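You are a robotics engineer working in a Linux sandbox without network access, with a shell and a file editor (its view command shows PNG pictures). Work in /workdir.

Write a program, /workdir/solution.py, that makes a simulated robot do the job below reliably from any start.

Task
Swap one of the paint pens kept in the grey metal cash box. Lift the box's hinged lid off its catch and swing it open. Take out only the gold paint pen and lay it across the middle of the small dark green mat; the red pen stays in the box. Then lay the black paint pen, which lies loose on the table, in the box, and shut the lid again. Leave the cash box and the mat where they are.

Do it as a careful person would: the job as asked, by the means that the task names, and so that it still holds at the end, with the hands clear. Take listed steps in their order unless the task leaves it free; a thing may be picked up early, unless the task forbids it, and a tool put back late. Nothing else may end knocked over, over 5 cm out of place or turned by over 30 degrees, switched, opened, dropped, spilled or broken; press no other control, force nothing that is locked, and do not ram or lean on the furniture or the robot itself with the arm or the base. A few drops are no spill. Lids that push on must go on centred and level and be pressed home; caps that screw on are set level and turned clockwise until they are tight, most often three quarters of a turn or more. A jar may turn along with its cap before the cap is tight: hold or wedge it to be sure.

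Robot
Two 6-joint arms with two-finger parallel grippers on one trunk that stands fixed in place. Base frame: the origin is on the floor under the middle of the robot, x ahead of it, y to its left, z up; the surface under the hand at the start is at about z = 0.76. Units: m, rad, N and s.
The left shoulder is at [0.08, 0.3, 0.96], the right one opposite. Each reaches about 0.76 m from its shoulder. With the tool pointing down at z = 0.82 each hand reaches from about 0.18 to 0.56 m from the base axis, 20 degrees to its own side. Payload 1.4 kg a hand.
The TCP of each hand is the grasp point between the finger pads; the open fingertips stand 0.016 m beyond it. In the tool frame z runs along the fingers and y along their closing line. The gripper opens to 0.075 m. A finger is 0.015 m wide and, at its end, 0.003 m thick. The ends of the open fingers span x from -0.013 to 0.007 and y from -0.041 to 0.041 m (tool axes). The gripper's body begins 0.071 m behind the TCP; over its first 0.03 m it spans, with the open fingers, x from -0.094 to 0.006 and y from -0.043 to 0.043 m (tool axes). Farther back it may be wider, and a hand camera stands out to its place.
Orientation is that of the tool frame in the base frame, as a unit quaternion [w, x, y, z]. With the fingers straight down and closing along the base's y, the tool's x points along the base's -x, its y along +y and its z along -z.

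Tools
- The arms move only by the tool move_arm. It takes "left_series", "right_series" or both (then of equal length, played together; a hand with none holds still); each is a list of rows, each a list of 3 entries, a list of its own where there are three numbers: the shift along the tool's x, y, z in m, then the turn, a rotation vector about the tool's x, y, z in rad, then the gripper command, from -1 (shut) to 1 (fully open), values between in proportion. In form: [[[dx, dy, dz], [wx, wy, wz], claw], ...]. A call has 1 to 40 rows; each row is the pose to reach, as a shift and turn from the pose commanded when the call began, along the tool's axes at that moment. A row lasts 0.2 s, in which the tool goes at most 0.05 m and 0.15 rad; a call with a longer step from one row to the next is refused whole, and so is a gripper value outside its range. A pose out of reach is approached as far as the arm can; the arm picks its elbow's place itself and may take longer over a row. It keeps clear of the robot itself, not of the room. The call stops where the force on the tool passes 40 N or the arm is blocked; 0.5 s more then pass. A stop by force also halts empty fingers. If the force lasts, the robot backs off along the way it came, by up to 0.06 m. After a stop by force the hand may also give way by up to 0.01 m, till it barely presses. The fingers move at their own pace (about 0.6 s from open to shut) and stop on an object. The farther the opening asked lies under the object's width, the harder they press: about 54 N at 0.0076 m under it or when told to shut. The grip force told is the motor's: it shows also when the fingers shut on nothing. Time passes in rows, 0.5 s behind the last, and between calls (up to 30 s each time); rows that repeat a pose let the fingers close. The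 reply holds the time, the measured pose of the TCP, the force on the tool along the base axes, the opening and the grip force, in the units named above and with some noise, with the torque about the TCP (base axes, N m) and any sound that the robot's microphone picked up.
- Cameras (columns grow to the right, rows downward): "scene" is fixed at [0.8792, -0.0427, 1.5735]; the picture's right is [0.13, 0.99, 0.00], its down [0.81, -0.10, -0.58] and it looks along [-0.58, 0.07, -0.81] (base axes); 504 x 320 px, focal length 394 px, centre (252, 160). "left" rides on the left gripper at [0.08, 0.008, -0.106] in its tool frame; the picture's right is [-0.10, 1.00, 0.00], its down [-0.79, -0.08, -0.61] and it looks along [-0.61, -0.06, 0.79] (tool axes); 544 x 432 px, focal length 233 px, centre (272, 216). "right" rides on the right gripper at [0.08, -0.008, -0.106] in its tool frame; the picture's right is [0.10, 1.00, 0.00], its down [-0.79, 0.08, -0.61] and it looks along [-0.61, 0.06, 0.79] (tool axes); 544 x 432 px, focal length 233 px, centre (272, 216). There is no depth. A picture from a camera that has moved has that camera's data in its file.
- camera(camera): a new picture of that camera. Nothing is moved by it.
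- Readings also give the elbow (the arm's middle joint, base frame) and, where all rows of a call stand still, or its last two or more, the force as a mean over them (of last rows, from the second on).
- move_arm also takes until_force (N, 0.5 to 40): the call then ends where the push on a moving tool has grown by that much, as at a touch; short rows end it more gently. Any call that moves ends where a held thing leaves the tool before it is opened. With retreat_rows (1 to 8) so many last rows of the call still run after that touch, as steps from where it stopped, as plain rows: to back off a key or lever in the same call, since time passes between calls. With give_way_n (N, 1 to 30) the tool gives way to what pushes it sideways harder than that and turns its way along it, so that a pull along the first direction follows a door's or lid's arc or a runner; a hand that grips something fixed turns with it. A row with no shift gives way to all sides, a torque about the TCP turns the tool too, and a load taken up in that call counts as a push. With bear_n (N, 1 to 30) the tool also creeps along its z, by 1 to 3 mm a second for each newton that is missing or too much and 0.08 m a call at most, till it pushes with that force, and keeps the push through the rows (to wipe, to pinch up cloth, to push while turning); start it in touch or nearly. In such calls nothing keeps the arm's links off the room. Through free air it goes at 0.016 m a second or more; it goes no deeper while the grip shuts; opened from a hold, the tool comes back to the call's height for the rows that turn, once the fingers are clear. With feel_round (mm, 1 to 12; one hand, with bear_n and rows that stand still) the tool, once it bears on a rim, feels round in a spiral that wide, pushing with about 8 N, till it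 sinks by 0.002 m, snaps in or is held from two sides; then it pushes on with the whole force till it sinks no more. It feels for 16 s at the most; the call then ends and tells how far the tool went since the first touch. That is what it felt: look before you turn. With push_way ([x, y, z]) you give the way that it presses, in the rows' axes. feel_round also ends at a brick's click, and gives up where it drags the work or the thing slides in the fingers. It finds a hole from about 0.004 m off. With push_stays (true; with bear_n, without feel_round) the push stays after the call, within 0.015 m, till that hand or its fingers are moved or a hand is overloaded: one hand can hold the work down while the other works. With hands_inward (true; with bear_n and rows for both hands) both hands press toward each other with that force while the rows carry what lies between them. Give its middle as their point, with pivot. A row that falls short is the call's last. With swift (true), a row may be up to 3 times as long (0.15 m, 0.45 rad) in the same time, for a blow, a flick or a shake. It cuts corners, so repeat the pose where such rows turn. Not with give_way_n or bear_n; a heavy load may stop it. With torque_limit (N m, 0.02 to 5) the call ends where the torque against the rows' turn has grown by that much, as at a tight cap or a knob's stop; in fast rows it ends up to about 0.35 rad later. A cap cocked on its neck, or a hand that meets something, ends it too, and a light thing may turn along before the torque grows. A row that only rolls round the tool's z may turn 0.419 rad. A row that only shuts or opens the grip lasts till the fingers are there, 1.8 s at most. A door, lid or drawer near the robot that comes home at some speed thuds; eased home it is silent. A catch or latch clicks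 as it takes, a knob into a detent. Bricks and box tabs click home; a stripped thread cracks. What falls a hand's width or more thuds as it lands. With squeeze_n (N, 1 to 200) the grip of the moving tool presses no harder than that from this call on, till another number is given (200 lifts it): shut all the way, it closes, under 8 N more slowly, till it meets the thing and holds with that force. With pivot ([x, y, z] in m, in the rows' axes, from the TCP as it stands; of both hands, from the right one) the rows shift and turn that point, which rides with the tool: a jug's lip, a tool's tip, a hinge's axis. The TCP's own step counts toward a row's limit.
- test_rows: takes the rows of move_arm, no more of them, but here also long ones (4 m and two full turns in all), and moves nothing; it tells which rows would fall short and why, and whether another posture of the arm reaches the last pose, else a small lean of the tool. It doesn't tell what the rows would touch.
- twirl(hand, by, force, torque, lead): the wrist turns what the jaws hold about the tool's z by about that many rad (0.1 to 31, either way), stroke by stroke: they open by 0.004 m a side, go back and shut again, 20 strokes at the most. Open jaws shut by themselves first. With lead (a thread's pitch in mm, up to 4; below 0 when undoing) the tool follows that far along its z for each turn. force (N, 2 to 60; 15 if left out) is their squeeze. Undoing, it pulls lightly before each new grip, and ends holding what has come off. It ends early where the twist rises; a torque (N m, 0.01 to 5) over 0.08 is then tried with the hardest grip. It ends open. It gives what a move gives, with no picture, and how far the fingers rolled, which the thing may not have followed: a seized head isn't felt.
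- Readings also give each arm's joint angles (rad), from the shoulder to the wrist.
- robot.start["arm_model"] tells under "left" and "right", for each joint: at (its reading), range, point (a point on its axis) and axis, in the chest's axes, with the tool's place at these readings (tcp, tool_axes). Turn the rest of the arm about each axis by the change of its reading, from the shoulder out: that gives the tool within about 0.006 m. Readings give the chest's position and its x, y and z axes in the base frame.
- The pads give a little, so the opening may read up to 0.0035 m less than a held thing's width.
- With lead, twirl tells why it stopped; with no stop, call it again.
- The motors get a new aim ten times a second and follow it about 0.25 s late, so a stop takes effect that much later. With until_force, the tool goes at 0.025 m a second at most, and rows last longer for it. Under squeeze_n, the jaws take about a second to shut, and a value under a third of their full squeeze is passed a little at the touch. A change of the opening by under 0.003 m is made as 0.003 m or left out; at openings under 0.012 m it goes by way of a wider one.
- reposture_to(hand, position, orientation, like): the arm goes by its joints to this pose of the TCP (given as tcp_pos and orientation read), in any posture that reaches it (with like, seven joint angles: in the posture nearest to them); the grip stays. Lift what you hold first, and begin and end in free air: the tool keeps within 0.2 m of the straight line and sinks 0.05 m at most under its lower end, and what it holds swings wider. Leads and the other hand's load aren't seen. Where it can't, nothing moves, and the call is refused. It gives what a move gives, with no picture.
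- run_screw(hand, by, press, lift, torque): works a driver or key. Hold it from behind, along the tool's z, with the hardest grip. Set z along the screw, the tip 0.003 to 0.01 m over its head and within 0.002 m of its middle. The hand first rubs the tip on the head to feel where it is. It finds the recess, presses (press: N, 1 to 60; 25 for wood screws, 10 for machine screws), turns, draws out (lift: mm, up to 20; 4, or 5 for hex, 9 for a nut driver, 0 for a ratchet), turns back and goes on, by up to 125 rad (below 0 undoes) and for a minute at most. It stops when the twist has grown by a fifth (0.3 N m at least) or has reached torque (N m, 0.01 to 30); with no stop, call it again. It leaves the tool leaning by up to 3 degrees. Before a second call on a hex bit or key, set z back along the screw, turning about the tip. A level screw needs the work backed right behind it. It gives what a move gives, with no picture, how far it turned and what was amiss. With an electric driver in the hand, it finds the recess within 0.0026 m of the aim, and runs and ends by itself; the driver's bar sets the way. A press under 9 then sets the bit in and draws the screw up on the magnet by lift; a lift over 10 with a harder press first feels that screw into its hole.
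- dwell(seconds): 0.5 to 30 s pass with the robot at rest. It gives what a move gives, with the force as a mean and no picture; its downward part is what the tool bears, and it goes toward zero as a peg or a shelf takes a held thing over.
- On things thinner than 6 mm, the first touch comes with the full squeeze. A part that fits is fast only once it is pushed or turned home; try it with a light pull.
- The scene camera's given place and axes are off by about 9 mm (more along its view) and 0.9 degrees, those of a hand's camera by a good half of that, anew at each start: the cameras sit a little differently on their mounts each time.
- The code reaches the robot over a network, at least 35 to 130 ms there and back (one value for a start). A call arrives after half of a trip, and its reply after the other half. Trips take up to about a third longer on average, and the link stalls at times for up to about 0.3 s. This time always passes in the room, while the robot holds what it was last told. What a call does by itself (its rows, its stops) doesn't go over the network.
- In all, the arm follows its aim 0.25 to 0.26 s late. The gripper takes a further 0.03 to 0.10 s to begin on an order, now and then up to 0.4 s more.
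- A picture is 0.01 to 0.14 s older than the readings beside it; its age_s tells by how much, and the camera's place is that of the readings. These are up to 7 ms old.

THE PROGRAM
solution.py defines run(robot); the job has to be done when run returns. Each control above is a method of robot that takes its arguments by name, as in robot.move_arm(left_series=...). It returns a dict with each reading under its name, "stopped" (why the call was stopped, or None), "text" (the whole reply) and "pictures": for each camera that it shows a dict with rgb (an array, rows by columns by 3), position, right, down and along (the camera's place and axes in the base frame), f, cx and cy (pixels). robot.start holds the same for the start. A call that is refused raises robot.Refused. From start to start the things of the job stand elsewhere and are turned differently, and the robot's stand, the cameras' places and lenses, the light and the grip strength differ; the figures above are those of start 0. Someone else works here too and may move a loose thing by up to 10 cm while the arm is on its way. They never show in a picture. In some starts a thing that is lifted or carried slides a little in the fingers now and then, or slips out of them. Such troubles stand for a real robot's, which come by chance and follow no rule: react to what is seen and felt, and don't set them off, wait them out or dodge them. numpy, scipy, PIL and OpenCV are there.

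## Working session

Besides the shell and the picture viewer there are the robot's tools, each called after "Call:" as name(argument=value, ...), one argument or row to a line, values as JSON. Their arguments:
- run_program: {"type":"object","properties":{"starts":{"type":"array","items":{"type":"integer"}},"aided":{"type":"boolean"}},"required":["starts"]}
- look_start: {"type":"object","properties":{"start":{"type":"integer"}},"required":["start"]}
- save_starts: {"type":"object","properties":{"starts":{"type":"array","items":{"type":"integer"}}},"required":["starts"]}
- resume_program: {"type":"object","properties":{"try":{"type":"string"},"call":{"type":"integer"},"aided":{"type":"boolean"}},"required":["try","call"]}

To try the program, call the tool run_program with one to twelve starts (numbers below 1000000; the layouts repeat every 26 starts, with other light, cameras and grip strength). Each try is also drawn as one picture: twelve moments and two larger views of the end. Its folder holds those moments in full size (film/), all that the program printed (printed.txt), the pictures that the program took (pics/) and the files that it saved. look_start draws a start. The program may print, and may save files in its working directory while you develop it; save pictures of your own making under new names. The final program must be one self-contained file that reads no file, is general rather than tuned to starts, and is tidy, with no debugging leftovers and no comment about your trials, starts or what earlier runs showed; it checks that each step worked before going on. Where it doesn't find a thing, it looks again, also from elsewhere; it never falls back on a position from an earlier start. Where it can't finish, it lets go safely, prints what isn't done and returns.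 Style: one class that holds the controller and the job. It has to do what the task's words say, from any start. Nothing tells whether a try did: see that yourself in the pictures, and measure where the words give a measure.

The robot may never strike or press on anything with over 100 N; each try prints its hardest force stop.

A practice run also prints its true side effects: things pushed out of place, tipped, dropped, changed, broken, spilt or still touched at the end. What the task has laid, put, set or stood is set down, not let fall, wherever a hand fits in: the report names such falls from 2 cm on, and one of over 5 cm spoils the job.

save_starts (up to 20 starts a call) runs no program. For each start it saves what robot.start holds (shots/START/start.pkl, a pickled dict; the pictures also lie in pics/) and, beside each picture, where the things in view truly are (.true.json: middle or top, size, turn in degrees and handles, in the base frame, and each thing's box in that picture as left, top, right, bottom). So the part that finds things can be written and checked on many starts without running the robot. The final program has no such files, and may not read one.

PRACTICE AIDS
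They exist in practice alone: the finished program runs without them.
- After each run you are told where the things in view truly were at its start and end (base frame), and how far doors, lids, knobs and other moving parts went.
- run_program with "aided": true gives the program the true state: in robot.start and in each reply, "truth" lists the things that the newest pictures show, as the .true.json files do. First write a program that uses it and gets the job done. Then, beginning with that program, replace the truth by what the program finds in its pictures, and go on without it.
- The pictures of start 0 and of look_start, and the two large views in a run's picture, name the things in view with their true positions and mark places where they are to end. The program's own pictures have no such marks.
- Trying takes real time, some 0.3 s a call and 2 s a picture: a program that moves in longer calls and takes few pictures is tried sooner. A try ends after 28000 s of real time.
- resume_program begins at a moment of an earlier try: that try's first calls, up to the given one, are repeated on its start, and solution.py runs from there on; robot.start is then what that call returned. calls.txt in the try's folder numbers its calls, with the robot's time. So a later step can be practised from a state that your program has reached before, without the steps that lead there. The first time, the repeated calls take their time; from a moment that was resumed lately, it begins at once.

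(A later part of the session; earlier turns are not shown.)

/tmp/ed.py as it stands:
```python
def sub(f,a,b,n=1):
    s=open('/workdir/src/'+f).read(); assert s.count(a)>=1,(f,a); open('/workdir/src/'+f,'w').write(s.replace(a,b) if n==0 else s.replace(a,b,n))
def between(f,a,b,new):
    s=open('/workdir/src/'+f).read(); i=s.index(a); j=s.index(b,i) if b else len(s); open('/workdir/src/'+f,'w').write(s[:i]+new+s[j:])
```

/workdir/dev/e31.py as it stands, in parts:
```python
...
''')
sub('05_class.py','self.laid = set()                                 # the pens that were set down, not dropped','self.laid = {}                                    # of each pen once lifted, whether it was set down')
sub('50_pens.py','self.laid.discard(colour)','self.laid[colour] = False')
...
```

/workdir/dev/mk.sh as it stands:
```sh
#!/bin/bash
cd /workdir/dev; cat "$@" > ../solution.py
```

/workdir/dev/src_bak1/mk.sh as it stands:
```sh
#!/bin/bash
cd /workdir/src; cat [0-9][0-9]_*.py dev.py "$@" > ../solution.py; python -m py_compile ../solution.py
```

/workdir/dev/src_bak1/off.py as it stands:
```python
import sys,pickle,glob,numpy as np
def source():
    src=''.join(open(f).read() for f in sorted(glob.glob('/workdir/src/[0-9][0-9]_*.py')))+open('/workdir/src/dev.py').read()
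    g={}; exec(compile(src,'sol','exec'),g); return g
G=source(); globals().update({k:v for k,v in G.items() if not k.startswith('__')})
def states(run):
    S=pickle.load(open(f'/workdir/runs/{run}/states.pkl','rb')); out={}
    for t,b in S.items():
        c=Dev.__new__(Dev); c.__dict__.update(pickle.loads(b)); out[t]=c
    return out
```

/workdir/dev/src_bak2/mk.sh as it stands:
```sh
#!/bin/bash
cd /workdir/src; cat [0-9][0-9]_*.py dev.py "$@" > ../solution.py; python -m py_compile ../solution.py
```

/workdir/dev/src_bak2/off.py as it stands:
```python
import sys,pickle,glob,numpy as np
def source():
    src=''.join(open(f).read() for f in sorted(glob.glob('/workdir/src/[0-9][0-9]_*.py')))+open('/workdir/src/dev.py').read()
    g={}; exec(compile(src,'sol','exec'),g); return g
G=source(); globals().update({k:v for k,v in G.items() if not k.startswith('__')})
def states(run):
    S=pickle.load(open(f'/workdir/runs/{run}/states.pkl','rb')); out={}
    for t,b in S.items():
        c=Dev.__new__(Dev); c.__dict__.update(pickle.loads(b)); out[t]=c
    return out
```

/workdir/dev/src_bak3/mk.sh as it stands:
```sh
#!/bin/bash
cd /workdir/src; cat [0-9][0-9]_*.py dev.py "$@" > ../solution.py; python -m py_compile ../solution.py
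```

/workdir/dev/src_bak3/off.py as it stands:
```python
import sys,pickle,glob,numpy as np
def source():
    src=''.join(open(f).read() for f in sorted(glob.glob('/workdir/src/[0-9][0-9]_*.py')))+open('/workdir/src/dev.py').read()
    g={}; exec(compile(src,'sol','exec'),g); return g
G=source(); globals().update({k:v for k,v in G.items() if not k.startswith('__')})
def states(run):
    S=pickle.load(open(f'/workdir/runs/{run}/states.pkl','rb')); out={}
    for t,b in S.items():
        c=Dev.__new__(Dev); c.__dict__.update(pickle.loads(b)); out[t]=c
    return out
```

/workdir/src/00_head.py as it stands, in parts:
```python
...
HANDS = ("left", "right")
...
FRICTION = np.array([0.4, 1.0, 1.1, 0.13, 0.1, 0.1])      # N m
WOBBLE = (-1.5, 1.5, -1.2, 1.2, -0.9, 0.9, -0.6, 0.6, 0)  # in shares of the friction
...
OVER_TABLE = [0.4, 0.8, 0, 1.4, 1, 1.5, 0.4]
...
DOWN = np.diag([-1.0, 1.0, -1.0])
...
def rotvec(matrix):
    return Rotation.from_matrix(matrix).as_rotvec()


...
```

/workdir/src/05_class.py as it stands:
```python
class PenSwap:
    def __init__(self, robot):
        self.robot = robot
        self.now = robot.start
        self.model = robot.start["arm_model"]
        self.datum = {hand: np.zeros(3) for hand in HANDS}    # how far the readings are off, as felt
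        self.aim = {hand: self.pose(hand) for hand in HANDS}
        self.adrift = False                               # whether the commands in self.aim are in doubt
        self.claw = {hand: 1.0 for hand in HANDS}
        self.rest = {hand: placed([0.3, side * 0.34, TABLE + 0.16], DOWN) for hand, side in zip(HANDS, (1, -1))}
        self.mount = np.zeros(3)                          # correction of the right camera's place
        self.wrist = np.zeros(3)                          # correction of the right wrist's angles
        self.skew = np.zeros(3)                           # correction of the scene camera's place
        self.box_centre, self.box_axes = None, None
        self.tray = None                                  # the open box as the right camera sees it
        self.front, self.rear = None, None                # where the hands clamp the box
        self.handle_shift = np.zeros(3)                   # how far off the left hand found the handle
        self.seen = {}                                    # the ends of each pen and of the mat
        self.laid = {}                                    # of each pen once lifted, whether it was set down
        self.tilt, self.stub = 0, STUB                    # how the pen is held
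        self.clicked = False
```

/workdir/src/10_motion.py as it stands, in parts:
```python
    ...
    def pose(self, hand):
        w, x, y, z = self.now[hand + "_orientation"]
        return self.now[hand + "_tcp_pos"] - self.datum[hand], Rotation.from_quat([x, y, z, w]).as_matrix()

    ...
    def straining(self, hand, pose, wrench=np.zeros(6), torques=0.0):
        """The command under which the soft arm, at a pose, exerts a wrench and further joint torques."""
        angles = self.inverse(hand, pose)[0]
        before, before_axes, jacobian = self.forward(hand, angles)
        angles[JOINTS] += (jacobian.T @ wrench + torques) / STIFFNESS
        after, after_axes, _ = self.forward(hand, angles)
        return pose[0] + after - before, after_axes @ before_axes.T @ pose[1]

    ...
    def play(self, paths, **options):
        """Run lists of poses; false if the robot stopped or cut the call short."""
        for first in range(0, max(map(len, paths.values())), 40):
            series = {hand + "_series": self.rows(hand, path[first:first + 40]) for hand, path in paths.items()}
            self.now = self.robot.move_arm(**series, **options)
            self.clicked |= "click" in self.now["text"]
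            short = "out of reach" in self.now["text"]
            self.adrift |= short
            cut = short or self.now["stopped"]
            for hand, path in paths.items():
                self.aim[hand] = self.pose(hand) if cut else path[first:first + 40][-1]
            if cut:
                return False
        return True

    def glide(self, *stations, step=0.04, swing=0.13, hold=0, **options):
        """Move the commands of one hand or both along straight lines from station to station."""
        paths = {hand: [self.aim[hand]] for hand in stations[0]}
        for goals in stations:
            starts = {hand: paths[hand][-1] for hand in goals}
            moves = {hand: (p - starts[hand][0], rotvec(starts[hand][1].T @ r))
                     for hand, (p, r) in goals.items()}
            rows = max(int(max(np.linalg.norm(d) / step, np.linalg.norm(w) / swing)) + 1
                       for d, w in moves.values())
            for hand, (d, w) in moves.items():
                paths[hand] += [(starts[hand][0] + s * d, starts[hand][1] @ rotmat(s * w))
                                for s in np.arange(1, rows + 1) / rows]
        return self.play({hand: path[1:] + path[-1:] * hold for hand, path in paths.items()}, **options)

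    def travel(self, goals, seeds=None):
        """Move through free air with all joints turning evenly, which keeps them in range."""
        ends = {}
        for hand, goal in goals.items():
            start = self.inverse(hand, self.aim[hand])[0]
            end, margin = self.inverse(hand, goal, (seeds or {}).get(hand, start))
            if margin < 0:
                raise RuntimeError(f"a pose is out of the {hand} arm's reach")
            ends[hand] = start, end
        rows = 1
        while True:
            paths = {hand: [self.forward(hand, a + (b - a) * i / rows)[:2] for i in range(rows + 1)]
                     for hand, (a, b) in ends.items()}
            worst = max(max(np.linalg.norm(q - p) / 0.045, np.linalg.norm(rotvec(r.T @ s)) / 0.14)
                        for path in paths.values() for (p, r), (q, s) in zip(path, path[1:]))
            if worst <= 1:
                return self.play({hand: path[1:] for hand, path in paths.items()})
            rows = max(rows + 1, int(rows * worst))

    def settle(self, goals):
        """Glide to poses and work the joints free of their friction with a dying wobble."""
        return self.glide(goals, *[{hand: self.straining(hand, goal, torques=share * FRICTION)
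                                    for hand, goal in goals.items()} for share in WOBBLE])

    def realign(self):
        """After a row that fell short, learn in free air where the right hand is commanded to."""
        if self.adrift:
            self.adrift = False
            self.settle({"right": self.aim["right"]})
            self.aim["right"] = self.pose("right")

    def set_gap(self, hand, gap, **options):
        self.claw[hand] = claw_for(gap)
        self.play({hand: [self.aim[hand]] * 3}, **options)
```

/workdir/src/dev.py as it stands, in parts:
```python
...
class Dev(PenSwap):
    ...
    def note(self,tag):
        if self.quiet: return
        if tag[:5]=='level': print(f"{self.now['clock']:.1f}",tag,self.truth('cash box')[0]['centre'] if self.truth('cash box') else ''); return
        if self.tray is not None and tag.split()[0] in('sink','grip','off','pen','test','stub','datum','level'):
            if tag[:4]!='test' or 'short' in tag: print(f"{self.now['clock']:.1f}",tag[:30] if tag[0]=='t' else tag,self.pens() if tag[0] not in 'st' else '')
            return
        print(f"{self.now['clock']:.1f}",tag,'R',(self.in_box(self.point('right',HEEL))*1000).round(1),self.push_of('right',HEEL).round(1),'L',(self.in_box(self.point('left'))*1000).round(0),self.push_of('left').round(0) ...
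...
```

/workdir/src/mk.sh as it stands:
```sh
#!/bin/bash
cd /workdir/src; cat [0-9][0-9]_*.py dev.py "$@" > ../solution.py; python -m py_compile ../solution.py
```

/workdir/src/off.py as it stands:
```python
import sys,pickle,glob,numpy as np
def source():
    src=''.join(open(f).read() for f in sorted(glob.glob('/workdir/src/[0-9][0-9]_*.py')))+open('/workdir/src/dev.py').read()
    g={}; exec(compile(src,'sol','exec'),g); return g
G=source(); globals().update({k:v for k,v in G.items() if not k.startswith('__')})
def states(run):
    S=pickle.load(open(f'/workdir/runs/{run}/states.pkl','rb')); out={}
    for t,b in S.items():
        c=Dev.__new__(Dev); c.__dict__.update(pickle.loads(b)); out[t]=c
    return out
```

```bash
cd /workdir/src; cat 50_pens.py; cat t11.py t15.py t16.py; cat ../dev/ed.py
```

```text
    # ------------------------------------------------------------------ planning for the pens

    def room(self, points):
        """How far points stay from the box's walls and its open lid, the least along the last axis."""
        local = (points - self.tray[0]) @ self.tray[1]
        x, y, z = np.moveaxis(local, -1, 0)
        walls = np.hypot(np.maximum(abs(x) - 0.121, abs(y) - 0.081), np.maximum(z - 0.053, 0))
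        on_lid = (local - HINGE) @ turn("x", -105) - [0, -0.086, 0.013]
        lid = np.linalg.norm(np.maximum(abs(on_lid) - [0.121, 0.083, 0.01], 0), axis=-1)
        return np.minimum(walls, lid).min(-1) - 0.003

    def other_pens(self, colour):
        """The axis of each other pen, without its rounded ends."""
        return [ends + (ends[::-1] - ends) * PEN_RADIUS / PEN
                for thing, ends in self.seen.items() if thing not in (colour, "mat")]

    def clearance(self, colour, tips, axes, gap, pen=np.zeros((0, 3))):
        """The room round the hand, and the pen in it, with the fingertips at each of these points."""
        hand = (np.r_[finger(gap, -1), finger(gap, 1), PLATE] - TIP) @ axes.T
        jaws = (np.array([[x, y, TIP[2]] for x in (-0.013, -0.003, 0.007)
                          for y in np.linspace(-1, 1, 7) * (gap / 2 + 0.003)]) - TIP) @ axes.T
        rooms = [distance_to(ends, tips[:, None] + np.r_[jaws, pen]).min(1) - PEN_RADIUS
                 for ends in self.other_pens(colour)]
        return np.min([self.room(tips[:, None] + np.r_[hand, pen])] + rooms, axis=0)

    def tilts(self):
        """Tilts and their costs: a held pen stays nearly level, another is taken as it will be laid."""
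        if self.holding():
            return [(0.8 * abs(change), self.tilt + change) for change in (0, -5, 5, -10, 10)]
        return [(0.6 * max(self.tilt - tilt, 0), tilt) for tilt in TILTS]

    def cheapest(self, choices):
        """Of choices (cost, fingertips, angles), the easiest in reach: fingertips, axes, angles."""
        def effort(choice):
            cost, point, (azimuth, tilt, roll) = choice
            change = np.linalg.norm(rotvec(pointing(azimuth, tilt, roll) @ self.aim["right"][1].T))
            return (cost + 0.1 * tilt + 0.15 * abs(roll) + change + 15 * min(change, 0.1)
                    + 0.015 * angle_between(azimuth, azimuth_of(point - SHOULDER)))

        for _, point, angles in sorted(choices, key=effort):
            axes = pointing(*angles)
            high, low = (placed([*point[:2], height], axes) for height in (CARRY, TABLE - 0.01))
            if all(self.reaches("right", pose, OVER_TABLE) for pose in (high, low)) and self.permits(
                    [high] + [self.straining("right", low, torques=share * FRICTION) for share in WOBBLE[:2]]):
                return point, axes, angles
        raise RuntimeError("a pen's place is out of the right arm's reach")

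    def permits(self, path):
        """Whether the right arm follows these poses without meeting the robot itself."""
        text = self.robot.test_rows(right_series=self.rows("right", path))["text"]
        self.note("test " + text)
        return "short" not in text

    def plan_grip(self, colour):
        """Where to take a pen: near one end, and so that the closing jaws draw it off a neighbour."""
        choices = []
        for sense in (1, -1):
            first, last = self.seen[colour][::sense]
            length = np.linalg.norm(last - first)
            along = (last - first) / length
            across = np.cross(UP, along)
            line = np.linspace(first, last, 12)
            shy = -sum(np.sign((ends.mean(0) - first) @ across) for ends in self.other_pens(colour)
                       if distance_to(ends, line).min() < 0.025)
            unseen = max(0.93 * PEN - length, 0) if sense == 1 else 0
            for stubs in (np.arange(0.012 - unseen, 0.05, 0.002), np.arange(0.055, 0.085, 0.005) - unseen):
                tips = np.r_[first[:2], self.ground(first)] + 0.003 * shy * across + np.outer(stubs, along)
                for (cost, tilt), roll in product(self.tilts(), (0, -8, 8, -16, 16)):
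                    angles = azimuth_of(along) + 3 * shy, tilt, roll
                    rooms = self.clearance(colour, tips + 0.004 * UP, pointing(*angles), PEN_GAP)
                    costs = cost + 60 * abs(stubs + unseen - STUB) - 1000 * np.minimum(rooms, 0.01)
                    choices.append((costs.min(), tips[np.argmin(costs)], angles))
        return self.cheapest(choices)

    def plan_probe(self, point, angles):
        """A free spot near a planned grip, for the shut fingers to feel the ground on."""
        shifts = np.array(list(product((0, 0.02), (-0.04, -0.032, -0.024, 0.024, 0.032, 0.04), [0])))
        tips = point + shifts @ turn("z", angles[0]).T
        rooms = self.clearance(None, tips + 0.004 * UP, pointing(*angles), 0)
        costs = 30 * np.linalg.norm(shifts, axis=1) - 1000 * np.minimum(rooms, 0.018)
        return self.cheapest([(cost, tip, angles) for cost, tip in zip(costs, tips)])

    def pen_points(self, azimuth):
        """Points along the held pen, from the fingertips."""
        return np.outer(np.linspace(0, PEN, 15) - self.stub, turn("z", azimuth)[:, 0])

    def plan_on_mat(self):
        """Where to hold the pen for it to lie over the mat's middle, as squarely as there is room."""
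        choices = []
        for aside in range(-180, 180, 10):
            azimuth = self.bearing("mat") + aside
            pen = self.pen_points(azimuth)
            point = self.middle("mat") - pen.mean(0) + 0.004 * UP
            for (cost, tilt), roll in product(self.tilts(), (0, -8, 8)):
                room = self.clearance("gold", point[None], pointing(azimuth, tilt, roll), LOOSE_GAP, pen)[0]
                choices.append((cost + 0.3 * abs((aside + 90) % 180 - 90) - 1000 * min(room, 0.012),
                                point, (azimuth, tilt, roll)))
        return self.cheapest(choices)

    def plan_in_box(self):
        """Where to hold the pen for it to lie along the box's floor, beside the red one."""
        centre, axes = self.tray
        azimuth = azimuth_of(axes[:, 0])
        sideways = np.arange(-0.06, 0.06, 0.002)
        choices = []
        for x, (cost, tilt), roll in product((-0.025, -0.015, 0.0), self.tilts(), (0, -6, 6, 12)):
            tips = centre + [[x - PEN / 2 + self.stub, y, 0.008] for y in sideways] @ axes.T
            rooms = self.clearance("black", tips, pointing(azimuth, tilt, roll), LOOSE_GAP, self.pen_points(azimuth))
            costs = cost + 30 * sideways - 500 * np.minimum(rooms, 0.02)
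            choices.append((costs.min(), tips[np.argmin(costs)], (azimuth, tilt, roll)))
        return self.cheapest(choices)

    # ------------------------------------------------------------------ handling the pens

    def holding(self):
        return self.claw["right"] == -1.0 and 0.006 < self.gap("right") < 0.02

    def carrying(self, colour):
        """Note that the pen is at the hand, or under it if lost; true if it is still held."""
        self.seen[colour] = self.point("right") + self.pen_points(heading(self.pose("right")[1]))[[0, -1]]
        return self.holding()

    def over(self, point, axes, height):
        """The right hand's pose with its fingers' lowest corner at a height over the ground at a point."""
        corners = np.r_[finger(self.gap("right"), -1), finger(self.gap("right"), 1)] @ axes.T
        return np.r_[(point - axes @ TIP)[:2], self.ground(point) + height - corners[:, 2].min()], axes

    def sink(self, point, axes, height):
        """Settle at a height over a point; gives the height reached."""
        goal = self.over(point, axes, height)
        self.settle({"right": goal})
        self.note(f"sink {height:.4f} {(self.pose('right')[0] - goal[0]).round(4)}")
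        return height + self.pose("right")[0][2] - goal[0][2]

    def touch_down(self, point, axes, height):
        """Sink by short steps from a height until the hand bears; gives the height at which it does."""
        for wanted in np.arange(height, -0.03, -0.004):
            reached = self.sink(point, axes, wanted)
            if reached > wanted + 0.004:
                return reached
        raise RuntimeError("the right hand does not find the table")

    def shift_datum(self, error):
        """Take account of the right hand's height reading too high by this much."""
        self.datum["right"] = self.datum["right"] + error * UP
        self.aim["right"] = self.aim["right"][0] - error * UP, self.aim["right"][1]

    def line_up(self, colour, low):
        """Hover over a pen until its picture and the plan agree; gives the plan."""
        plan = self.plan_grip(colour)
        for _ in range(4):
            point, axes, _ = plan
            self.claw["right"] = claw_for(PEN_GAP)
            self.hover(point + 0.06 * UP, axes)
            if low:
                self.sink(point, axes, 0.024)
            view = self.hand_view()
            if not self.spot(colour, view, self.middle(colour), 0.1):
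                break
            if self.in_tray(point):
                self.spot("red", view, self.middle("red"), 0.03)
            plan = self.plan_grip(colour)
            if alike(plan, (point, axes), 0.015 if low else 0.025):
                return plan
        return None

    def feel_ground(self, point, angles):
        """Touch the ground beside a grip, since the camera places things by their height."""
        spot, axes, _ = self.plan_probe(point, angles)
        self.claw["right"] = -0.9
        self.hover(spot + 0.05 * UP, axes)
        self.shift_datum(self.touch_down(spot, axes, 0.016))
        self.note(f"datum {self.datum['right'][2]:.4f}")
        self.rise(TABLE + 0.05)

    def pick_up(self, colour, plan_place):
        """Take a pen that has just been seen from above; true if it is then held clear."""
        self.tilt, self.stub = 0, STUB
        self.tilt = plan_place()[2][1]
        plan = self.line_up(colour, low=False)
        if plan:
            self.feel_ground(plan[0], plan[2])
            plan = self.line_up(colour, low=True)
        if not plan:
            return False
        point, axes, (azimuth, self.tilt, _) = plan
        self.sink(point, axes, 0.018)
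        if self.sink(point, axes, 0.004) > 0.0085:
            return False
        self.set_gap("right", LOOSE_GAP, squeeze_n=20)
        self.sink(point, axes, self.touch_down(point, axes, -0.004) + 0.0005)
        self.set_gap("right", 0.0)
        self.set_gap("right", 0.0, squeeze_n=48)
        self.note(f"grip {self.gap('right')} {self.now['right_grasp_force']} {(self.point('right') - point).round(4)}")
        if not self.holding():
            self.set_gap("right", PEN_GAP)
            return False
        self.laid[colour] = False
        self.stub = max((point - self.seen[colour]) @ turn("z", azimuth)[:, 0])
        self.rise()
        return self.carrying(colour)

    def release(self, colour):
        """Draw the loosened fingers up off a pen that lies on the ground."""
        self.laid[colour] = self.holding()
        self.set_gap("right", LOOSE_GAP)
        self.note("pen laid")
        self.rise()

    def measure_stub(self, view):
        """See how far the gold pen sticks out behind the fingers."""
        lengths = np.arange(0, PEN, 0.001)
        back = -turn("z", heading(self.pose("right")[1]))[:, 0]
        line = self.point("right") - 0.002 * UP + np.outer(lengths, back)
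        shows = sample(evidence(view, "gold"), project(view, line)[None])[0] > 0
        if shows.sum() > 3:
            self.stub = lengths[shows].max()
            self.note(f"stub {self.stub}")

    def lay_on_mat(self):
        """Carry the gold pen over the mat, feel the mat's height, look again and lay the pen down."""
        plan, felt = self.plan_on_mat(), False
        for _ in range(8):
            point, axes, _ = plan
            self.hover(np.r_[point[:2], CARRY], axes)
            if not self.carrying("gold"):
                return
            view = self.hand_view()
            self.measure_stub(view)
            if not self.spot("mat", view, self.middle("mat"), 0.13):
                self.survey("mat")
            plan = self.plan_on_mat()
            if alike(plan, (point, axes), 0.02):
                point, axes, _ = plan
                if felt:
                    self.sink(point, axes, 0.009)
                    self.glide({"right": self.over(point, axes, -0.001)}, step=0.005)
                    return self.release("gold")
                height, felt = self.touch_down(point, axes, 0.018), True
                self.shift_datum(height - 0.003 if self.holding() else 0)
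        raise RuntimeError("the gold pen cannot be set down on the mat")

    def lay_in_box(self):
        """Carry the black pen over the box and lay it down beside the red one."""
        for _ in range(3):
            point, axes, _ = self.plan_in_box()
            self.hover(np.r_[point[:2], TABLE + 0.05], axes)
            height = self.holding() and self.touch_down(point, axes, 0.018)
            if not self.carrying("black"):
                return
            if height < 0.02:
                self.sink(point, axes, height)
                return self.release("black")
            self.rise()
            self.look_into_box()
        raise RuntimeError("the black pen cannot be set down in the box")

def run(robot):
    c=Dev(robot); logged(c,c.swap)
class T(Dev):
    tries=0
    def prop_lid(self,seat,roll):
        ok=super().prop_lid(seat,roll); print('PROP',ok,round(seat*1000),roll,self.state()); self.tries+=1
        return ok and self.tries>FAKE
def run(robot):
    c=T(robot)
    def f(): c.sight_fingers(); c.open_box(); print('PROP end',c.state())
    logged(c,f); print('\n'.join(l for l in c.buf.getvalue().split('\n') if 'PROP' in l or '(1.0, 0, 5)' in l))
FAKE=1
class T(Dev):
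    done=set()
    def once(self,k):
        r=k not in self.done; self.done.add(k); return r
    def locate_box(self):
        super().locate_box()
        if self.once('box'): self.box_centre=self.box_centre+SH[0]; print('off FAKE box')
    def lay_on_mat(self):
        if self.once('mat'): self.seen['mat']=self.seen['mat']+SH[1]; print('off FAKE mat')
        super().lay_on_mat()
    def pick_up(self,colour,pp):
        if colour=='black' and self.once('black'): self.seen['black']=self.seen['black']+SH[2]; print('off FAKE black')
        return super().pick_up(colour,pp)
def run(robot):
    global SH
    r=np.random.default_rng(int(robot.start['right_tcp_pos'][0]*1e4)); a=r.uniform(0,6.28,3); SH=np.c_[np.cos(a),np.sin(a),0*a]*[[0.06],[0.095],[0.095]]; print(SH.round(2).tolist())
    c=T(robot); logged(c,c.swap)
def sub(f,a,b,n=1):
    s=open('/workdir/src/'+f).read(); assert s.count(a)>=1,(f,a); open('/workdir/src/'+f,'w').write(s.replace(a,b) if n==0 else s.replace(a,b,n))
def between(f,a,b,new):
    s=open('/workdir/src/'+f).read(); i=s.index(a); j=s.index(b,i) if b else len(s); open('/workdir/src/'+f,'w').write(s[:i]+new+s[j:])
```

```bash
cd /workdir; ls runs | tail -12; grep -h "out of reach" runs/*/log.txt | cut -c1-260 | sed 's/^ *[0-9.]* //' | sort | uniq -c | sort -rn | head -20; cp -r src dev/src_bak4
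```

```text
059_start74
059_start76
060_start53
061_start53
062_start53
062_start63
062_start65
062_start74
063_start53
063_start54
063_start60
063_start67
      3 ["right hand out of reach, approached as far as the arm can: row 1 (row 1: the arm would meet the robot's body; short by 0.008 m and 0.0 rad)"]
      2 ["right hand out of reach, approached as far as the arm can: row 3 (row 3: the arm would meet the robot's body; short by 0.017 m and 0.052 rad)"]
      2 ["right hand out of reach, approached as far as the arm can: row 1 (row 1: the arm would meet the robot's body; short by 0.007 m and 0.0 rad)"]
      2 ["right hand out of reach, approached as far as the arm can: row 1 (row 1: the arm would meet the robot's body; short by 0.006 m and 0.0 rad)"]
      1 ['left hand out of reach, approached as far as the arm can: row 2 (row 2: joint 4 at its end (1 is at the shoulder); short by 0.021 m and 0.0 rad)']
      1 ['left hand out of reach, approached as far as the arm can: row 2 (row 2: joint 4 at its end (1 is at the shoulder); short by 0.018 m and 0.0 rad)']
      1 ['left hand out of reach, approached as far as the arm can: row 2 (row 2: joint 4 at its end (1 is at the shoulder); short by 0.009 m and 0.0 rad)']
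      1 ["right hand out of reach, approached as far as the arm can: row 3 (row 3: the arm would meet the robot's body; short by 0.021 m and 0.052 rad)"]
      1 ["right hand out of reach, approached as far as the arm can: row 3 (row 3: the arm would meet the robot's body; short by 0.019 m and 0.052 rad)"]
      1 ["right hand out of reach, approached as far as the arm can: row 3 (row 3: the arm would meet the robot's body; short by 0.014 m and 0.035 rad)"]
      1 ["right hand out of reach, approached as far as the arm can: row 3 (row 3: the arm would meet the robot's body; short by 0.01 m and 0.035 rad)"]
      1 ["right hand out of reach, approached as far as the arm can: row 3 (row 3: the arm would meet the robot's body; short by 0.006 m and 0.017 rad)"]
      1 ["right hand out of reach, approached as far as the arm can: row 3 (row 3: the arm would meet the robot's body; short by 0.004 m and 0.017 rad)"]
      1 ["right hand out of reach, approached as far as the arm can: row 1 (row 1: the arm would meet the robot's body; short by 0.005 m and 0.0 rad)"]
```

```bash
cd /workdir; for d in runs/063*; do echo $d; grep -n "out of reach\|again\|FAKE" $d/log.txt | cut -c1-220; done; cat dev/d1.py; ls runs/063* | head -60
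```

```text
runs/063_start53
2:off FAKE box
3:8.2 again [-0.   -0.06  0.  ] R [ -12.  -142.1  110.9] [-0.2 -0.9  0.9] L [-15. 144. 117.] [1. 0. 0.] lid -0.0 box [  1. -69.] moved [0. 0.] 0.0 0
4:    9.4 ['left hand out of reach, approached as far as the arm can: row 2 (row 2: joint 4 at its end (1 is at the shoulder); short by 0.021 m and 0.0 rad)']
6:22.1 again [ 0.003 -0.001  0.   ] R [ -12.4 -142.7  107.9] [-0.1 -0.6  0.6] L [-16. 145. 111.] [ 0. -0.  1.] lid -0.0 box [  1. -10.] moved [1. 0.] 0.0 0
116:off FAKE mat
184:off FAKE black
runs/063_start54
2:off FAKE box
3:8.6 again [-0.054  0.026  0.   ] R [ -12.3 -145.4  116.2] [0.4 0.6 0.9] L [-13. 144. 115.] [0. 0. 1.] lid -0.0 box [-51.  11.] moved [0. 0.] 0.0 0
4:    9.8 ['left hand out of reach, approached as far as the arm can: row 2 (row 2: joint 4 at its end (1 is at the shoulder); short by 0.018 m and 0.0 rad)']
6:22.9 again [ 0.001 -0.001  0.   ] R [ -14.7 -143.2   98.7] [ 0.7 -0.4  2.1] L [-13. 144. 117.] [ 1. -0.  0.] lid -0.0 box [  3. -15.] moved [1. 0.] 0.0 0
70:off FAKE mat
97:off FAKE black
runs/063_start60
2:off FAKE box
3:8.6 again [ 0.019 -0.058  0.   ] R [ -13.7 -143.4  103.1] [-0.1 -0.8  1.1] L [-14. 143. 114.] [0. 1. 1.] lid -0.0 box [ 17. -62.] moved [0. 0.] 0.0 0
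4:    10.0 ['left hand out of reach, approached as far as the arm can: row 2 (row 2: joint 4 at its end (1 is at the shoulder); short by 0.009 m and 0.0 rad)']
6:23.4 again [ 0.    -0.001  0.   ] R [ -12.5 -142.8  105.2] [-0.6 -1.1 -0.2] L [-15. 146. 116.] [ 1. -1.  0.] lid -0.0 box [-2. -4.] moved [0. 0.] 0.0 0
122:off FAKE mat
152:off FAKE black
runs/063_start67
2:off FAKE box
3:9.0 again [-0.059 -0.011  0.   ] R [ -10.9 -142.9  117.4] [-0.1 -0.2  0.2] L [-15. 143. 114.] [0. 0. 0.] lid -0.0 box [-58. -20.] moved [0. 0.] 0.0 0
5:20.9 again [ 0.002 -0.     0.   ] R [ -12.3 -146.1  102.1] [-0.1  0.3  1.2] L [-14. 144. 115.] [-0.  0.  1.] lid -0.0 box [ 2. -8.] moved [2. 0.] 0.0 0
66:off FAKE mat
138:off FAKE black
import sys; sys.path[:0]=['/workdir/dev','/workdir/src']
from off import *
run=sys.argv[1]; t0,t1=map(float,sys.argv[2:4])
for t,c in states(run).items():
    if t0<=t<=t1:
        print(t,*[f"{h[0]} {((c.pose(h)[0]-c.aim[h][0])*1000).round(1)} {np.degrees(rotvec(c.pose(h)[1]@c.aim[h][1].T)).round(1)}" for h in HANDS],c.adrift)
runs/063_start53:
01_right.pkl
02_scene.pkl
03_right.pkl
04_scene.pkl
05_scene.pkl
06_right.pkl
07_scene.pkl
08_right.pkl
09_right.pkl
10_scene.pkl
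11_right.pkl
12_scene.pkl
13_right.pkl
14_right.pkl
15_right.pkl
16_right.pkl
17_right.pkl
18_right.pkl
19_right.pkl
20_right.pkl
21_right.pkl
22_right.pkl
23_right.pkl
24_right.pkl
25_right.pkl
26_right.pkl
27_right.pkl
28_right.pkl
29_right.pkl
30_right.pkl
31_right.pkl
32_right.pkl
33_right.pkl
34_right.pkl
35_right.pkl
36_right.pkl
37_right.pkl
38_right.pkl
39_right.pkl
40_right.pkl
41_right.pkl
42_right.pkl
43_right.pkl
44_right.pkl
45_right.pkl
46_right.pkl
47_scene.pkl
calls.txt
film
film.png
log.txt
pics
printed.txt
solution.py
states.pkl

runs/063_start54:
01_right.pkl
02_scene.pkl
```

```bash
cd /workdir/src; cat > t17.py <<'EOF'
def run(robot):
    c=Dev(robot)
    def off(tag):
        for k in range(2):
            c.settle(c.rest)
            print(tag,*[f"{h[0]} {((c.pose(h)[0]-c.aim[h][0])*1000).round(1)} {np.degrees(rotvec(c.pose(h)[1]@c.aim[h][1].T)).round(1)}" for h in HANDS])
    off('start')
    for rep in range(2):
        c.glide({'right':(c.rest['right'][0]+[-0.2,0.05*rep,0.1],DOWN),'left':(c.rest['left'][0]+[0.1,0,0.35],DOWN)})
        print(c.now['text'][:600])
        for h in HANDS:
            p,a=c.pose(h); t0=c.now['clock']
            try:
                c.now=robot.reposture_to(hand=h,position=c.now[h+'_tcp_pos'],orientation=c.now[h+'_orientation'],like=c.now[h+'_joint angles'])
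                print(h,c.now['clock']-t0,(c.pose(h)[0]-p)*1000,c.now['text'][:200].replace('\n','|'))
            except robot.Refused as e: print('refused',e)
            c.aim[h]=p,a
        c.travel(c.rest,{h:OVER_TABLE for h in HANDS})
        off('after')
EOF
./mk.sh t17.py
```

```text
(no output)
```

Call:
run_program(
  starts=[53],
  aided=true,
)

```text
start 53: the program ran to its end; ended at 24 s after 14 calls; force stops 0; side effects: none; picture: runs/064_start53/film.png
truly, at the start (base frame, m): cash box lid middle [0.52, 0.048, 0.836], turned to -0.0 degrees (shut 0.0, open 105.0); paint pen middle [0.486, 0.033, 0.77], turned -90.0 degrees; small craft mat middle [0.491, -0.358, 0.761], turned -77.0 degrees; paint pen middle [0.386, -0.13, 0.766], turned -90.0 degrees; paint pen cap middle [0.333, -0.131, 0.766], turned -90.0 degrees; 35 dollar hang tag middle [0.395, 0.537, 0.76], turned 180.0 degrees; 50 dollar hang tag middle [0.452, 0.537, 0.76], turned -177.0 degrees; 25 dollar hang tag middle [0.338, 0.537, 0.76], turned 177.0 degrees; tape backing middle [0.624, -0.186, 0.76], its own corners [[0.66, -0.166, 0.76], [0.586, -0.17, 0.76], [0.588, -0.206, 0.76], [0.663, -0.202, 0.76]], 100% lying open; cash box middle [0.52, 0.05, 0.786], turned 0.0 degrees; tape backing middle [0.677, -0.293, 0.76], its own corners [[0.68, -0.266, 0.76], [0.653, -0.28, 0.76], [0.674, -0.319, 0.76], [0.701, -0.305, 0.76]], 100% lying open; ribbon offcut middle [0.69, -0.417, 0.762]; packed bath pouf middle [0.696, 0.467, 0.815], turned -86.0 degrees; fern gift bag middle [0.736, 0.451, 0.861]; body mist bottle middle [0.75, 0.409, 0.855], turned -85.0 degrees; bottle cap middle [0.744, 0.484, 0.914], turned -83.0 degrees
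truly, at the end (base frame, m): cash box lid middle [0.52, 0.048, 0.836], turned to -0.0 degrees (shut 0.0, open 105.0); paint pen middle [0.486, 0.033, 0.77], turned -90.0 degrees; small craft mat middle [0.491, -0.358, 0.761], turned -77.0 degrees; paint pen middle [0.386, -0.13, 0.766], turned -90.0 degrees; paint pen cap middle [0.333, -0.131, 0.766], turned -90.0 degrees; 25 dollar hang tag middle [0.338, 0.537, 0.76], turned 177.0 degrees; 35 dollar hang tag middle [0.395, 0.537, 0.76], turned 180.0 degrees; 50 dollar hang tag middle [0.452, 0.537, 0.76], turned -177.0 degrees; water glass middle [0.35, -0.683, 0.813], turned -90.0 degrees; cash box middle [0.52, 0.05, 0.786], turned 0.0 degrees; tape backing middle [0.624, -0.186, 0.76], its own corners [[0.66, -0.166, 0.76], [0.586, -0.17, 0.76], [0.588, -0.206, 0.76], [0.663, -0.202, 0.76]], 100% lying open; tape backing middle [0.677, -0.293, 0.76], its own corners [[0.68, -0.266, 0.76], [0.653, -0.28, 0.76], [0.674, -0.319, 0.76], [0.701, -0.305, 0.76]], 100% lying open; packed bath pouf middle [0.696, 0.467, 0.815], turned -86.0 degrees; ribbon offcut middle [0.69, -0.417, 0.762]
truly, parts that move: cash box lid turns from 0 (shut) to 105 (open) degrees: -0 at the start, -0 to -0 on the way, -0 at the end
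-5.0]
left_torque: [0.0, -0.09, -0.03]
left_finger_gap: 0.0749
left_grasp_force: 0.1
left_joint angles: [-0.127, 0.162, 0.0, 1.45, 1.527, 1.574, -0.131]
left_elbow: [0.1221, 0.308, 1.2211]
left hand out of reach, approached as far as the arm can: row 3 (row 3: joint 4 at its end (1 is at the shoulder); short by 0.01 m and 0.0 rad)
right_tcp_pos: [0.2393, -0.3406, 0.9659]
right_orientation: [0.0, -0.001, 1.0, -0.002]
right_wrist_force: [4.5, 0.5, 2.3]
right_torque: [-0.0
left 0.7999999999999998 [0.2 0.5 0.1] clock: 7.8|left_tcp_pos: [0.3238, 0.3407, 1.03]|left_orientation: [0.002, 0.002, 1.0, 0.003]|left_wrist_force: [-0.2, 0.2, -0.5]|left_torque: [0.05, -0.02, -0.02]|left_finger_gap: 0.0749|left_grasp_fo
right 0.7999999999999998 [ 0.   0.1 -0.2] clock: 8.6|left_tcp_pos: [0.3238, 0.3407, 1.03]|left_orientation: [0.002, 0.002, 1.0, 0.003]|left_wrist_force: [-1.1, 0.9, 0.0]|left_torque: [-0.01, -0.03, 0.01]|left_finger_gap: 0.0749|left_grasp_for
after l [ 0.4  0.3 -0.2] [0.2 0.2 0.1] r [-0.6  1.3 -0.4] [-0.   0.3 -0. ]
after l [-1.1  0.5 -0.9] [ 0.1  0.3 -0. ] r [-1.3  0.1 -0.4] [-0.   0.5 -0.1]
    16.2 ['left hand out of reach, approached as far as the arm can: row 3 (row 3: joint 4 at its end (1 is at the shoulder); short by 0.01 m and 0.0 rad)']
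clock: 16.2
left_tcp_pos: [0.323, 0.3389, 1.0304]
left_orientation: [0.0, 0.002, 1.0, 0.0]
left_wrist_force: [-4.8, -0.9, -4.1]
left_torque: [-0.01, -0.06, -0.03]
left_finger_gap: 0.0749
left_grasp_force: 0.1
left_joint angles: [-0.126, 0.159, 0.0, 1.452, 1.531, 1.571, -0.129]
left_elbow: [0.1211, 0.3079, 1.221]
left hand out of reach, approached as far as the arm can: row 3 (row 3: joint 4 at its end (1 is at the shoulder); short by 0.01 m and 0.0 rad)
right_tcp_pos: [0.2401, -0.3268, 0.967]
right_orientation: [0.0, -0.002, 1.0, 0.0]
right_wrist_force: [3.6, -1.8, 2.1]
right_torque: [-0.01, -
left 0.6999999999999993 [0.1 0.5 0. ] clock: 16.9|left_tcp_pos: [0.3231, 0.3394, 1.0304]|left_orientation: [0.001, 0.001, 1.0, 0.0]|left_wrist_force: [-1.5, -1.0, -0.8]|left_torque: [0.01, 0.0, 0.01]|left_finger_gap: 0.0749|left_grasp_for
right 0.9000000000000021 [ 0.1 -0.3 -0.2] clock: 17.8|left_tcp_pos: [0.3231, 0.3394, 1.0305]|left_orientation: [0.001, 0.001, 1.0, 0.0]|left_wrist_force: [-1.6, -0.3, -1.5]|left_torque: [0.02, 0.0, -0.01]|left_finger_gap: 0.0749|left_grasp_fo
after l [ 0.2 -0.2 -0.2] [ 0.1  0.1 -0. ] r [-1.7  1.1  0.2] [-0.   0.6 -0. ]
after l [-1.6 -0.2 -1.1] [0.  0.3 0.2] r [-0.6 -0.1 -0.6] [0.1 0.5 0.2]
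```

```bash
cd /workdir; grep -h "^start\|^after" runs/064_start53/printed.txt; grep -n "reposture" -r dev/*.py src/*.py | head
```

```text
start l [-2.5 -0.8 -2.1] [-0.   0.6 -0.1] r [-0.2 -0.5 -1.1] [ 0.1  0.5 -0. ]
start l [-0.7  0.3 -0.9] [ 0.1  0.5 -0. ] r [-1.5 -0.8 -0.8] [-0.1  0.3  0.1]
after l [ 0.4  0.3 -0.2] [0.2 0.2 0.1] r [-0.6  1.3 -0.4] [-0.   0.3 -0. ]
after l [-1.1  0.5 -0.9] [ 0.1  0.3 -0. ] r [-1.3  0.1 -0.4] [-0.   0.5 -0.1]
after l [ 0.2 -0.2 -0.2] [ 0.1  0.1 -0. ] r [-1.7  1.1  0.2] [-0.   0.6 -0. ]
after l [-1.6 -0.2 -1.1] [0.  0.3 0.2] r [-0.6 -0.1 -0.6] [0.1 0.5 0.2]
src/t17.py:14:                c.now=robot.reposture_to(hand=h,position=c.now[h+'_tcp_pos'],orientation=c.now[h+'_orientation'],like=c.now[h+'_joint angles'])
```

```bash
cd /workdir/dev; python - <<'EOF'
from ed import *
sub('05_class.py','''        self.adrift = False                               # whether the commands in self.aim are in doubt
''','''        self.adrift = set()                               # the hands whose command in self.aim is in doubt
''')
between('10_motion.py','''            short = "out of reach" in''','''    def glide(''','''            cut = {hand for hand in paths if self.now["stopped"] or f"{hand} hand out of reach" in self.now["text"]}
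            for hand, path in paths.items():
                self.aim[hand] = self.pose(hand) if hand in cut else path[first:first + 40][-1]
            self.adrift |= cut
            if cut:
                return False
        return True

    def realign(self):
        """In free air, command each hand whose rows were cut short to the very pose that it has."""
        for hand in sorted(self.adrift):
            pose = self.pose(hand)
            with suppress(self.robot.Refused):
                self.now = self.robot.reposture_to(hand=hand, position=self.now[hand + "_tcp_pos"],
                                                   orientation=self.now[hand + "_orientation"],
                                                   like=self.now[hand + "_joint angles"])
                self.aim[hand] = pose
                self.adrift.remove(hand)
                self.note(f"off realigned {hand}")

''')
between('10_motion.py','''    def realign(self):
        """After a row''','''    def set_gap(''','')
sub('10_motion.py','''            if worst <= 1:
                return self.play({hand: path[1:] for hand, path in paths.items()})
            rows = max(rows + 1, int(rows * worst))
''','''            if worst <= 1:
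                break
            rows = max(rows + 1, int(rows * worst))
        self.play({hand: path[1:] for hand, path in paths.items()})
        self.realign()
''')
EOF
cd ../src; grep -n "travel(" *.py | grep -v "^t[0-9]"; sed -n 62,125p 10_motion.py
```

```text
10_motion.py:114:    def travel(self, goals, seeds=None):
30_catch.py:49:            self.travel(self.beside_box(0.06, 0.11), {"right": BEFORE_BOX, "left": BEHIND_BOX})
40_lid.py:29:        self.travel({"left": self.behind_lid(97)}, {"left": BEHIND_LID})
40_lid.py:54:        self.travel({"left": self.at_handle(angle, 0.06)})
60_job.py:9:                self.travel({"right": self.vantage(self.on_box(-0.04, -0.02, 0), 0.12)}, {"right": OVER_TABLE})
60_job.py:54:        self.travel({"right": self.under_lid(55)}, {"right": BEFORE_BOX})
60_job.py:72:        self.travel(self.rest, {hand: OVER_TABLE for hand in HANDS})
        return pose[0] + after - before, after_axes @ before_axes.T @ pose[1]

    def pushing(self, hand, point, axes, force, offset=TIP):
        """The command under which a point of the tool pushes with this force at this point."""
        return self.straining(hand, placed(point, axes, offset), np.r_[force, np.cross(axes @ offset, force)])

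    # ------------------------------------------------------------------ motion

    def rows(self, hand, path):
        origin, axes = self.aim[hand]
        return [[(axes.T @ (p - origin)).tolist(), rotvec(axes.T @ r).tolist(), self.claw[hand]] for p, r in path]

    def play(self, paths, **options):
        """Run lists of poses; false if the robot stopped or cut the call short."""
        for first in range(0, max(map(len, paths.values())), 40):
            series = {hand + "_series": self.rows(hand, path[first:first + 40]) for hand, path in paths.items()}
            self.now = self.robot.move_arm(**series, **options)
            self.clicked |= "click" in self.now["text"]
            cut = {hand for hand in paths if self.now["stopped"] or f"{hand} hand out of reach" in self.now["text"]}
            for hand, path in paths.items():
                self.aim[hand] = self.pose(hand) if hand in cut else path[first:first + 40][-1]
            self.adrift |= cut
            if cut:
                return False
        return True

    def realign(self):
        """In free air, command each hand whose rows were cut short to the very pose that it has."""
        for hand in sorted(self.adrift):
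            pose = self.pose(hand)
            with suppress(self.robot.Refused):
                self.now = self.robot.reposture_to(hand=hand, position=self.now[hand + "_tcp_pos"],
                                                   orientation=self.now[hand + "_orientation"],
                                                   like=self.now[hand + "_joint angles"])
                self.aim[hand] = pose
                self.adrift.remove(hand)
                self.note(f"off realigned {hand}")

    def glide(self, *stations, step=0.04, swing=0.13, hold=0, **options):
        """Move the commands of one hand or both along straight lines from station to station."""
        paths = {hand: [self.aim[hand]] for hand in stations[0]}
        for goals in stations:
            starts = {hand: paths[hand][-1] for hand in goals}
            moves = {hand: (p - starts[hand][0], rotvec(starts[hand][1].T @ r))
                     for hand, (p, r) in goals.items()}
            rows = max(int(max(np.linalg.norm(d) / step, np.linalg.norm(w) / swing)) + 1
                       for d, w in moves.values())
            for hand, (d, w) in moves.items():
                paths[hand] += [(starts[hand][0] + s * d, starts[hand][1] @ rotmat(s * w))
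                                for s in np.arange(1, rows + 1) / rows]
        return self.play({hand: path[1:] + path[-1:] * hold for hand, path in paths.items()}, **options)

    def travel(self, goals, seeds=None):
        """Move through free air with all joints turning evenly, which keeps them in range."""
        ends = {}
        for hand, goal in goals.items():
            start = self.inverse(hand, self.aim[hand])[0]
            end, margin = self.inverse(hand, goal, (seeds or {}).get(hand, start))
            if margin < 0:
                raise RuntimeError(f"a pose is out of the {hand} arm's reach")
            ends[hand] = start, end
        rows = 1
        while True:
            paths = {hand: [self.forward(hand, a + (b - a) * i / rows)[:2] for i in range(rows + 1)]
```

```bash
cd /workdir/dev; python - <<'EOF'
from ed import *
between('10_motion.py','''            cut = {hand for hand in paths''','''    def realign(''','''            self.aim.update({hand: path[first:first + 40][-1] for hand, path in paths.items()})
            cut = [hand for hand in HANDS if self.now["stopped"] or f"{hand} hand out of reach" in self.now["text"]]
            if cut:
                self.aim.update({hand: self.pose(hand) for hand in cut})
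                self.adrift.update(cut)
                return

''')
sub('10_motion.py','''"""Run lists of poses; false if the robot stopped or cut the call short."""''','''"""Run lists of poses, as far as the robot does not stop or cut them short."""''')
sub('10_motion.py','''        return self.play({hand: path[1:] + path''','''        self.play({hand: path[1:] + path''')
sub('10_motion.py','''        return self.glide(goals, *[{hand: self.straining(hand, goal, torques=share * FRICTION)
                                    for hand, goal in goals.items()} for share in WOBBLE])''','''        self.glide(goals, *[{hand: self.straining(hand, goal, torques=share * FRICTION)
                             for hand, goal in goals.items()} for share in WOBBLE])''')
EOF
cd ../src; grep -n "if.*self.\(glide\|play\|travel\|settle\)\|= self.\(glide\|play\|travel\|settle\)\|return self.\(glide\|play\|travel\|settle\)" [0-9]*.py; ./mk.sh t16.py
```

```text
(no output)
```

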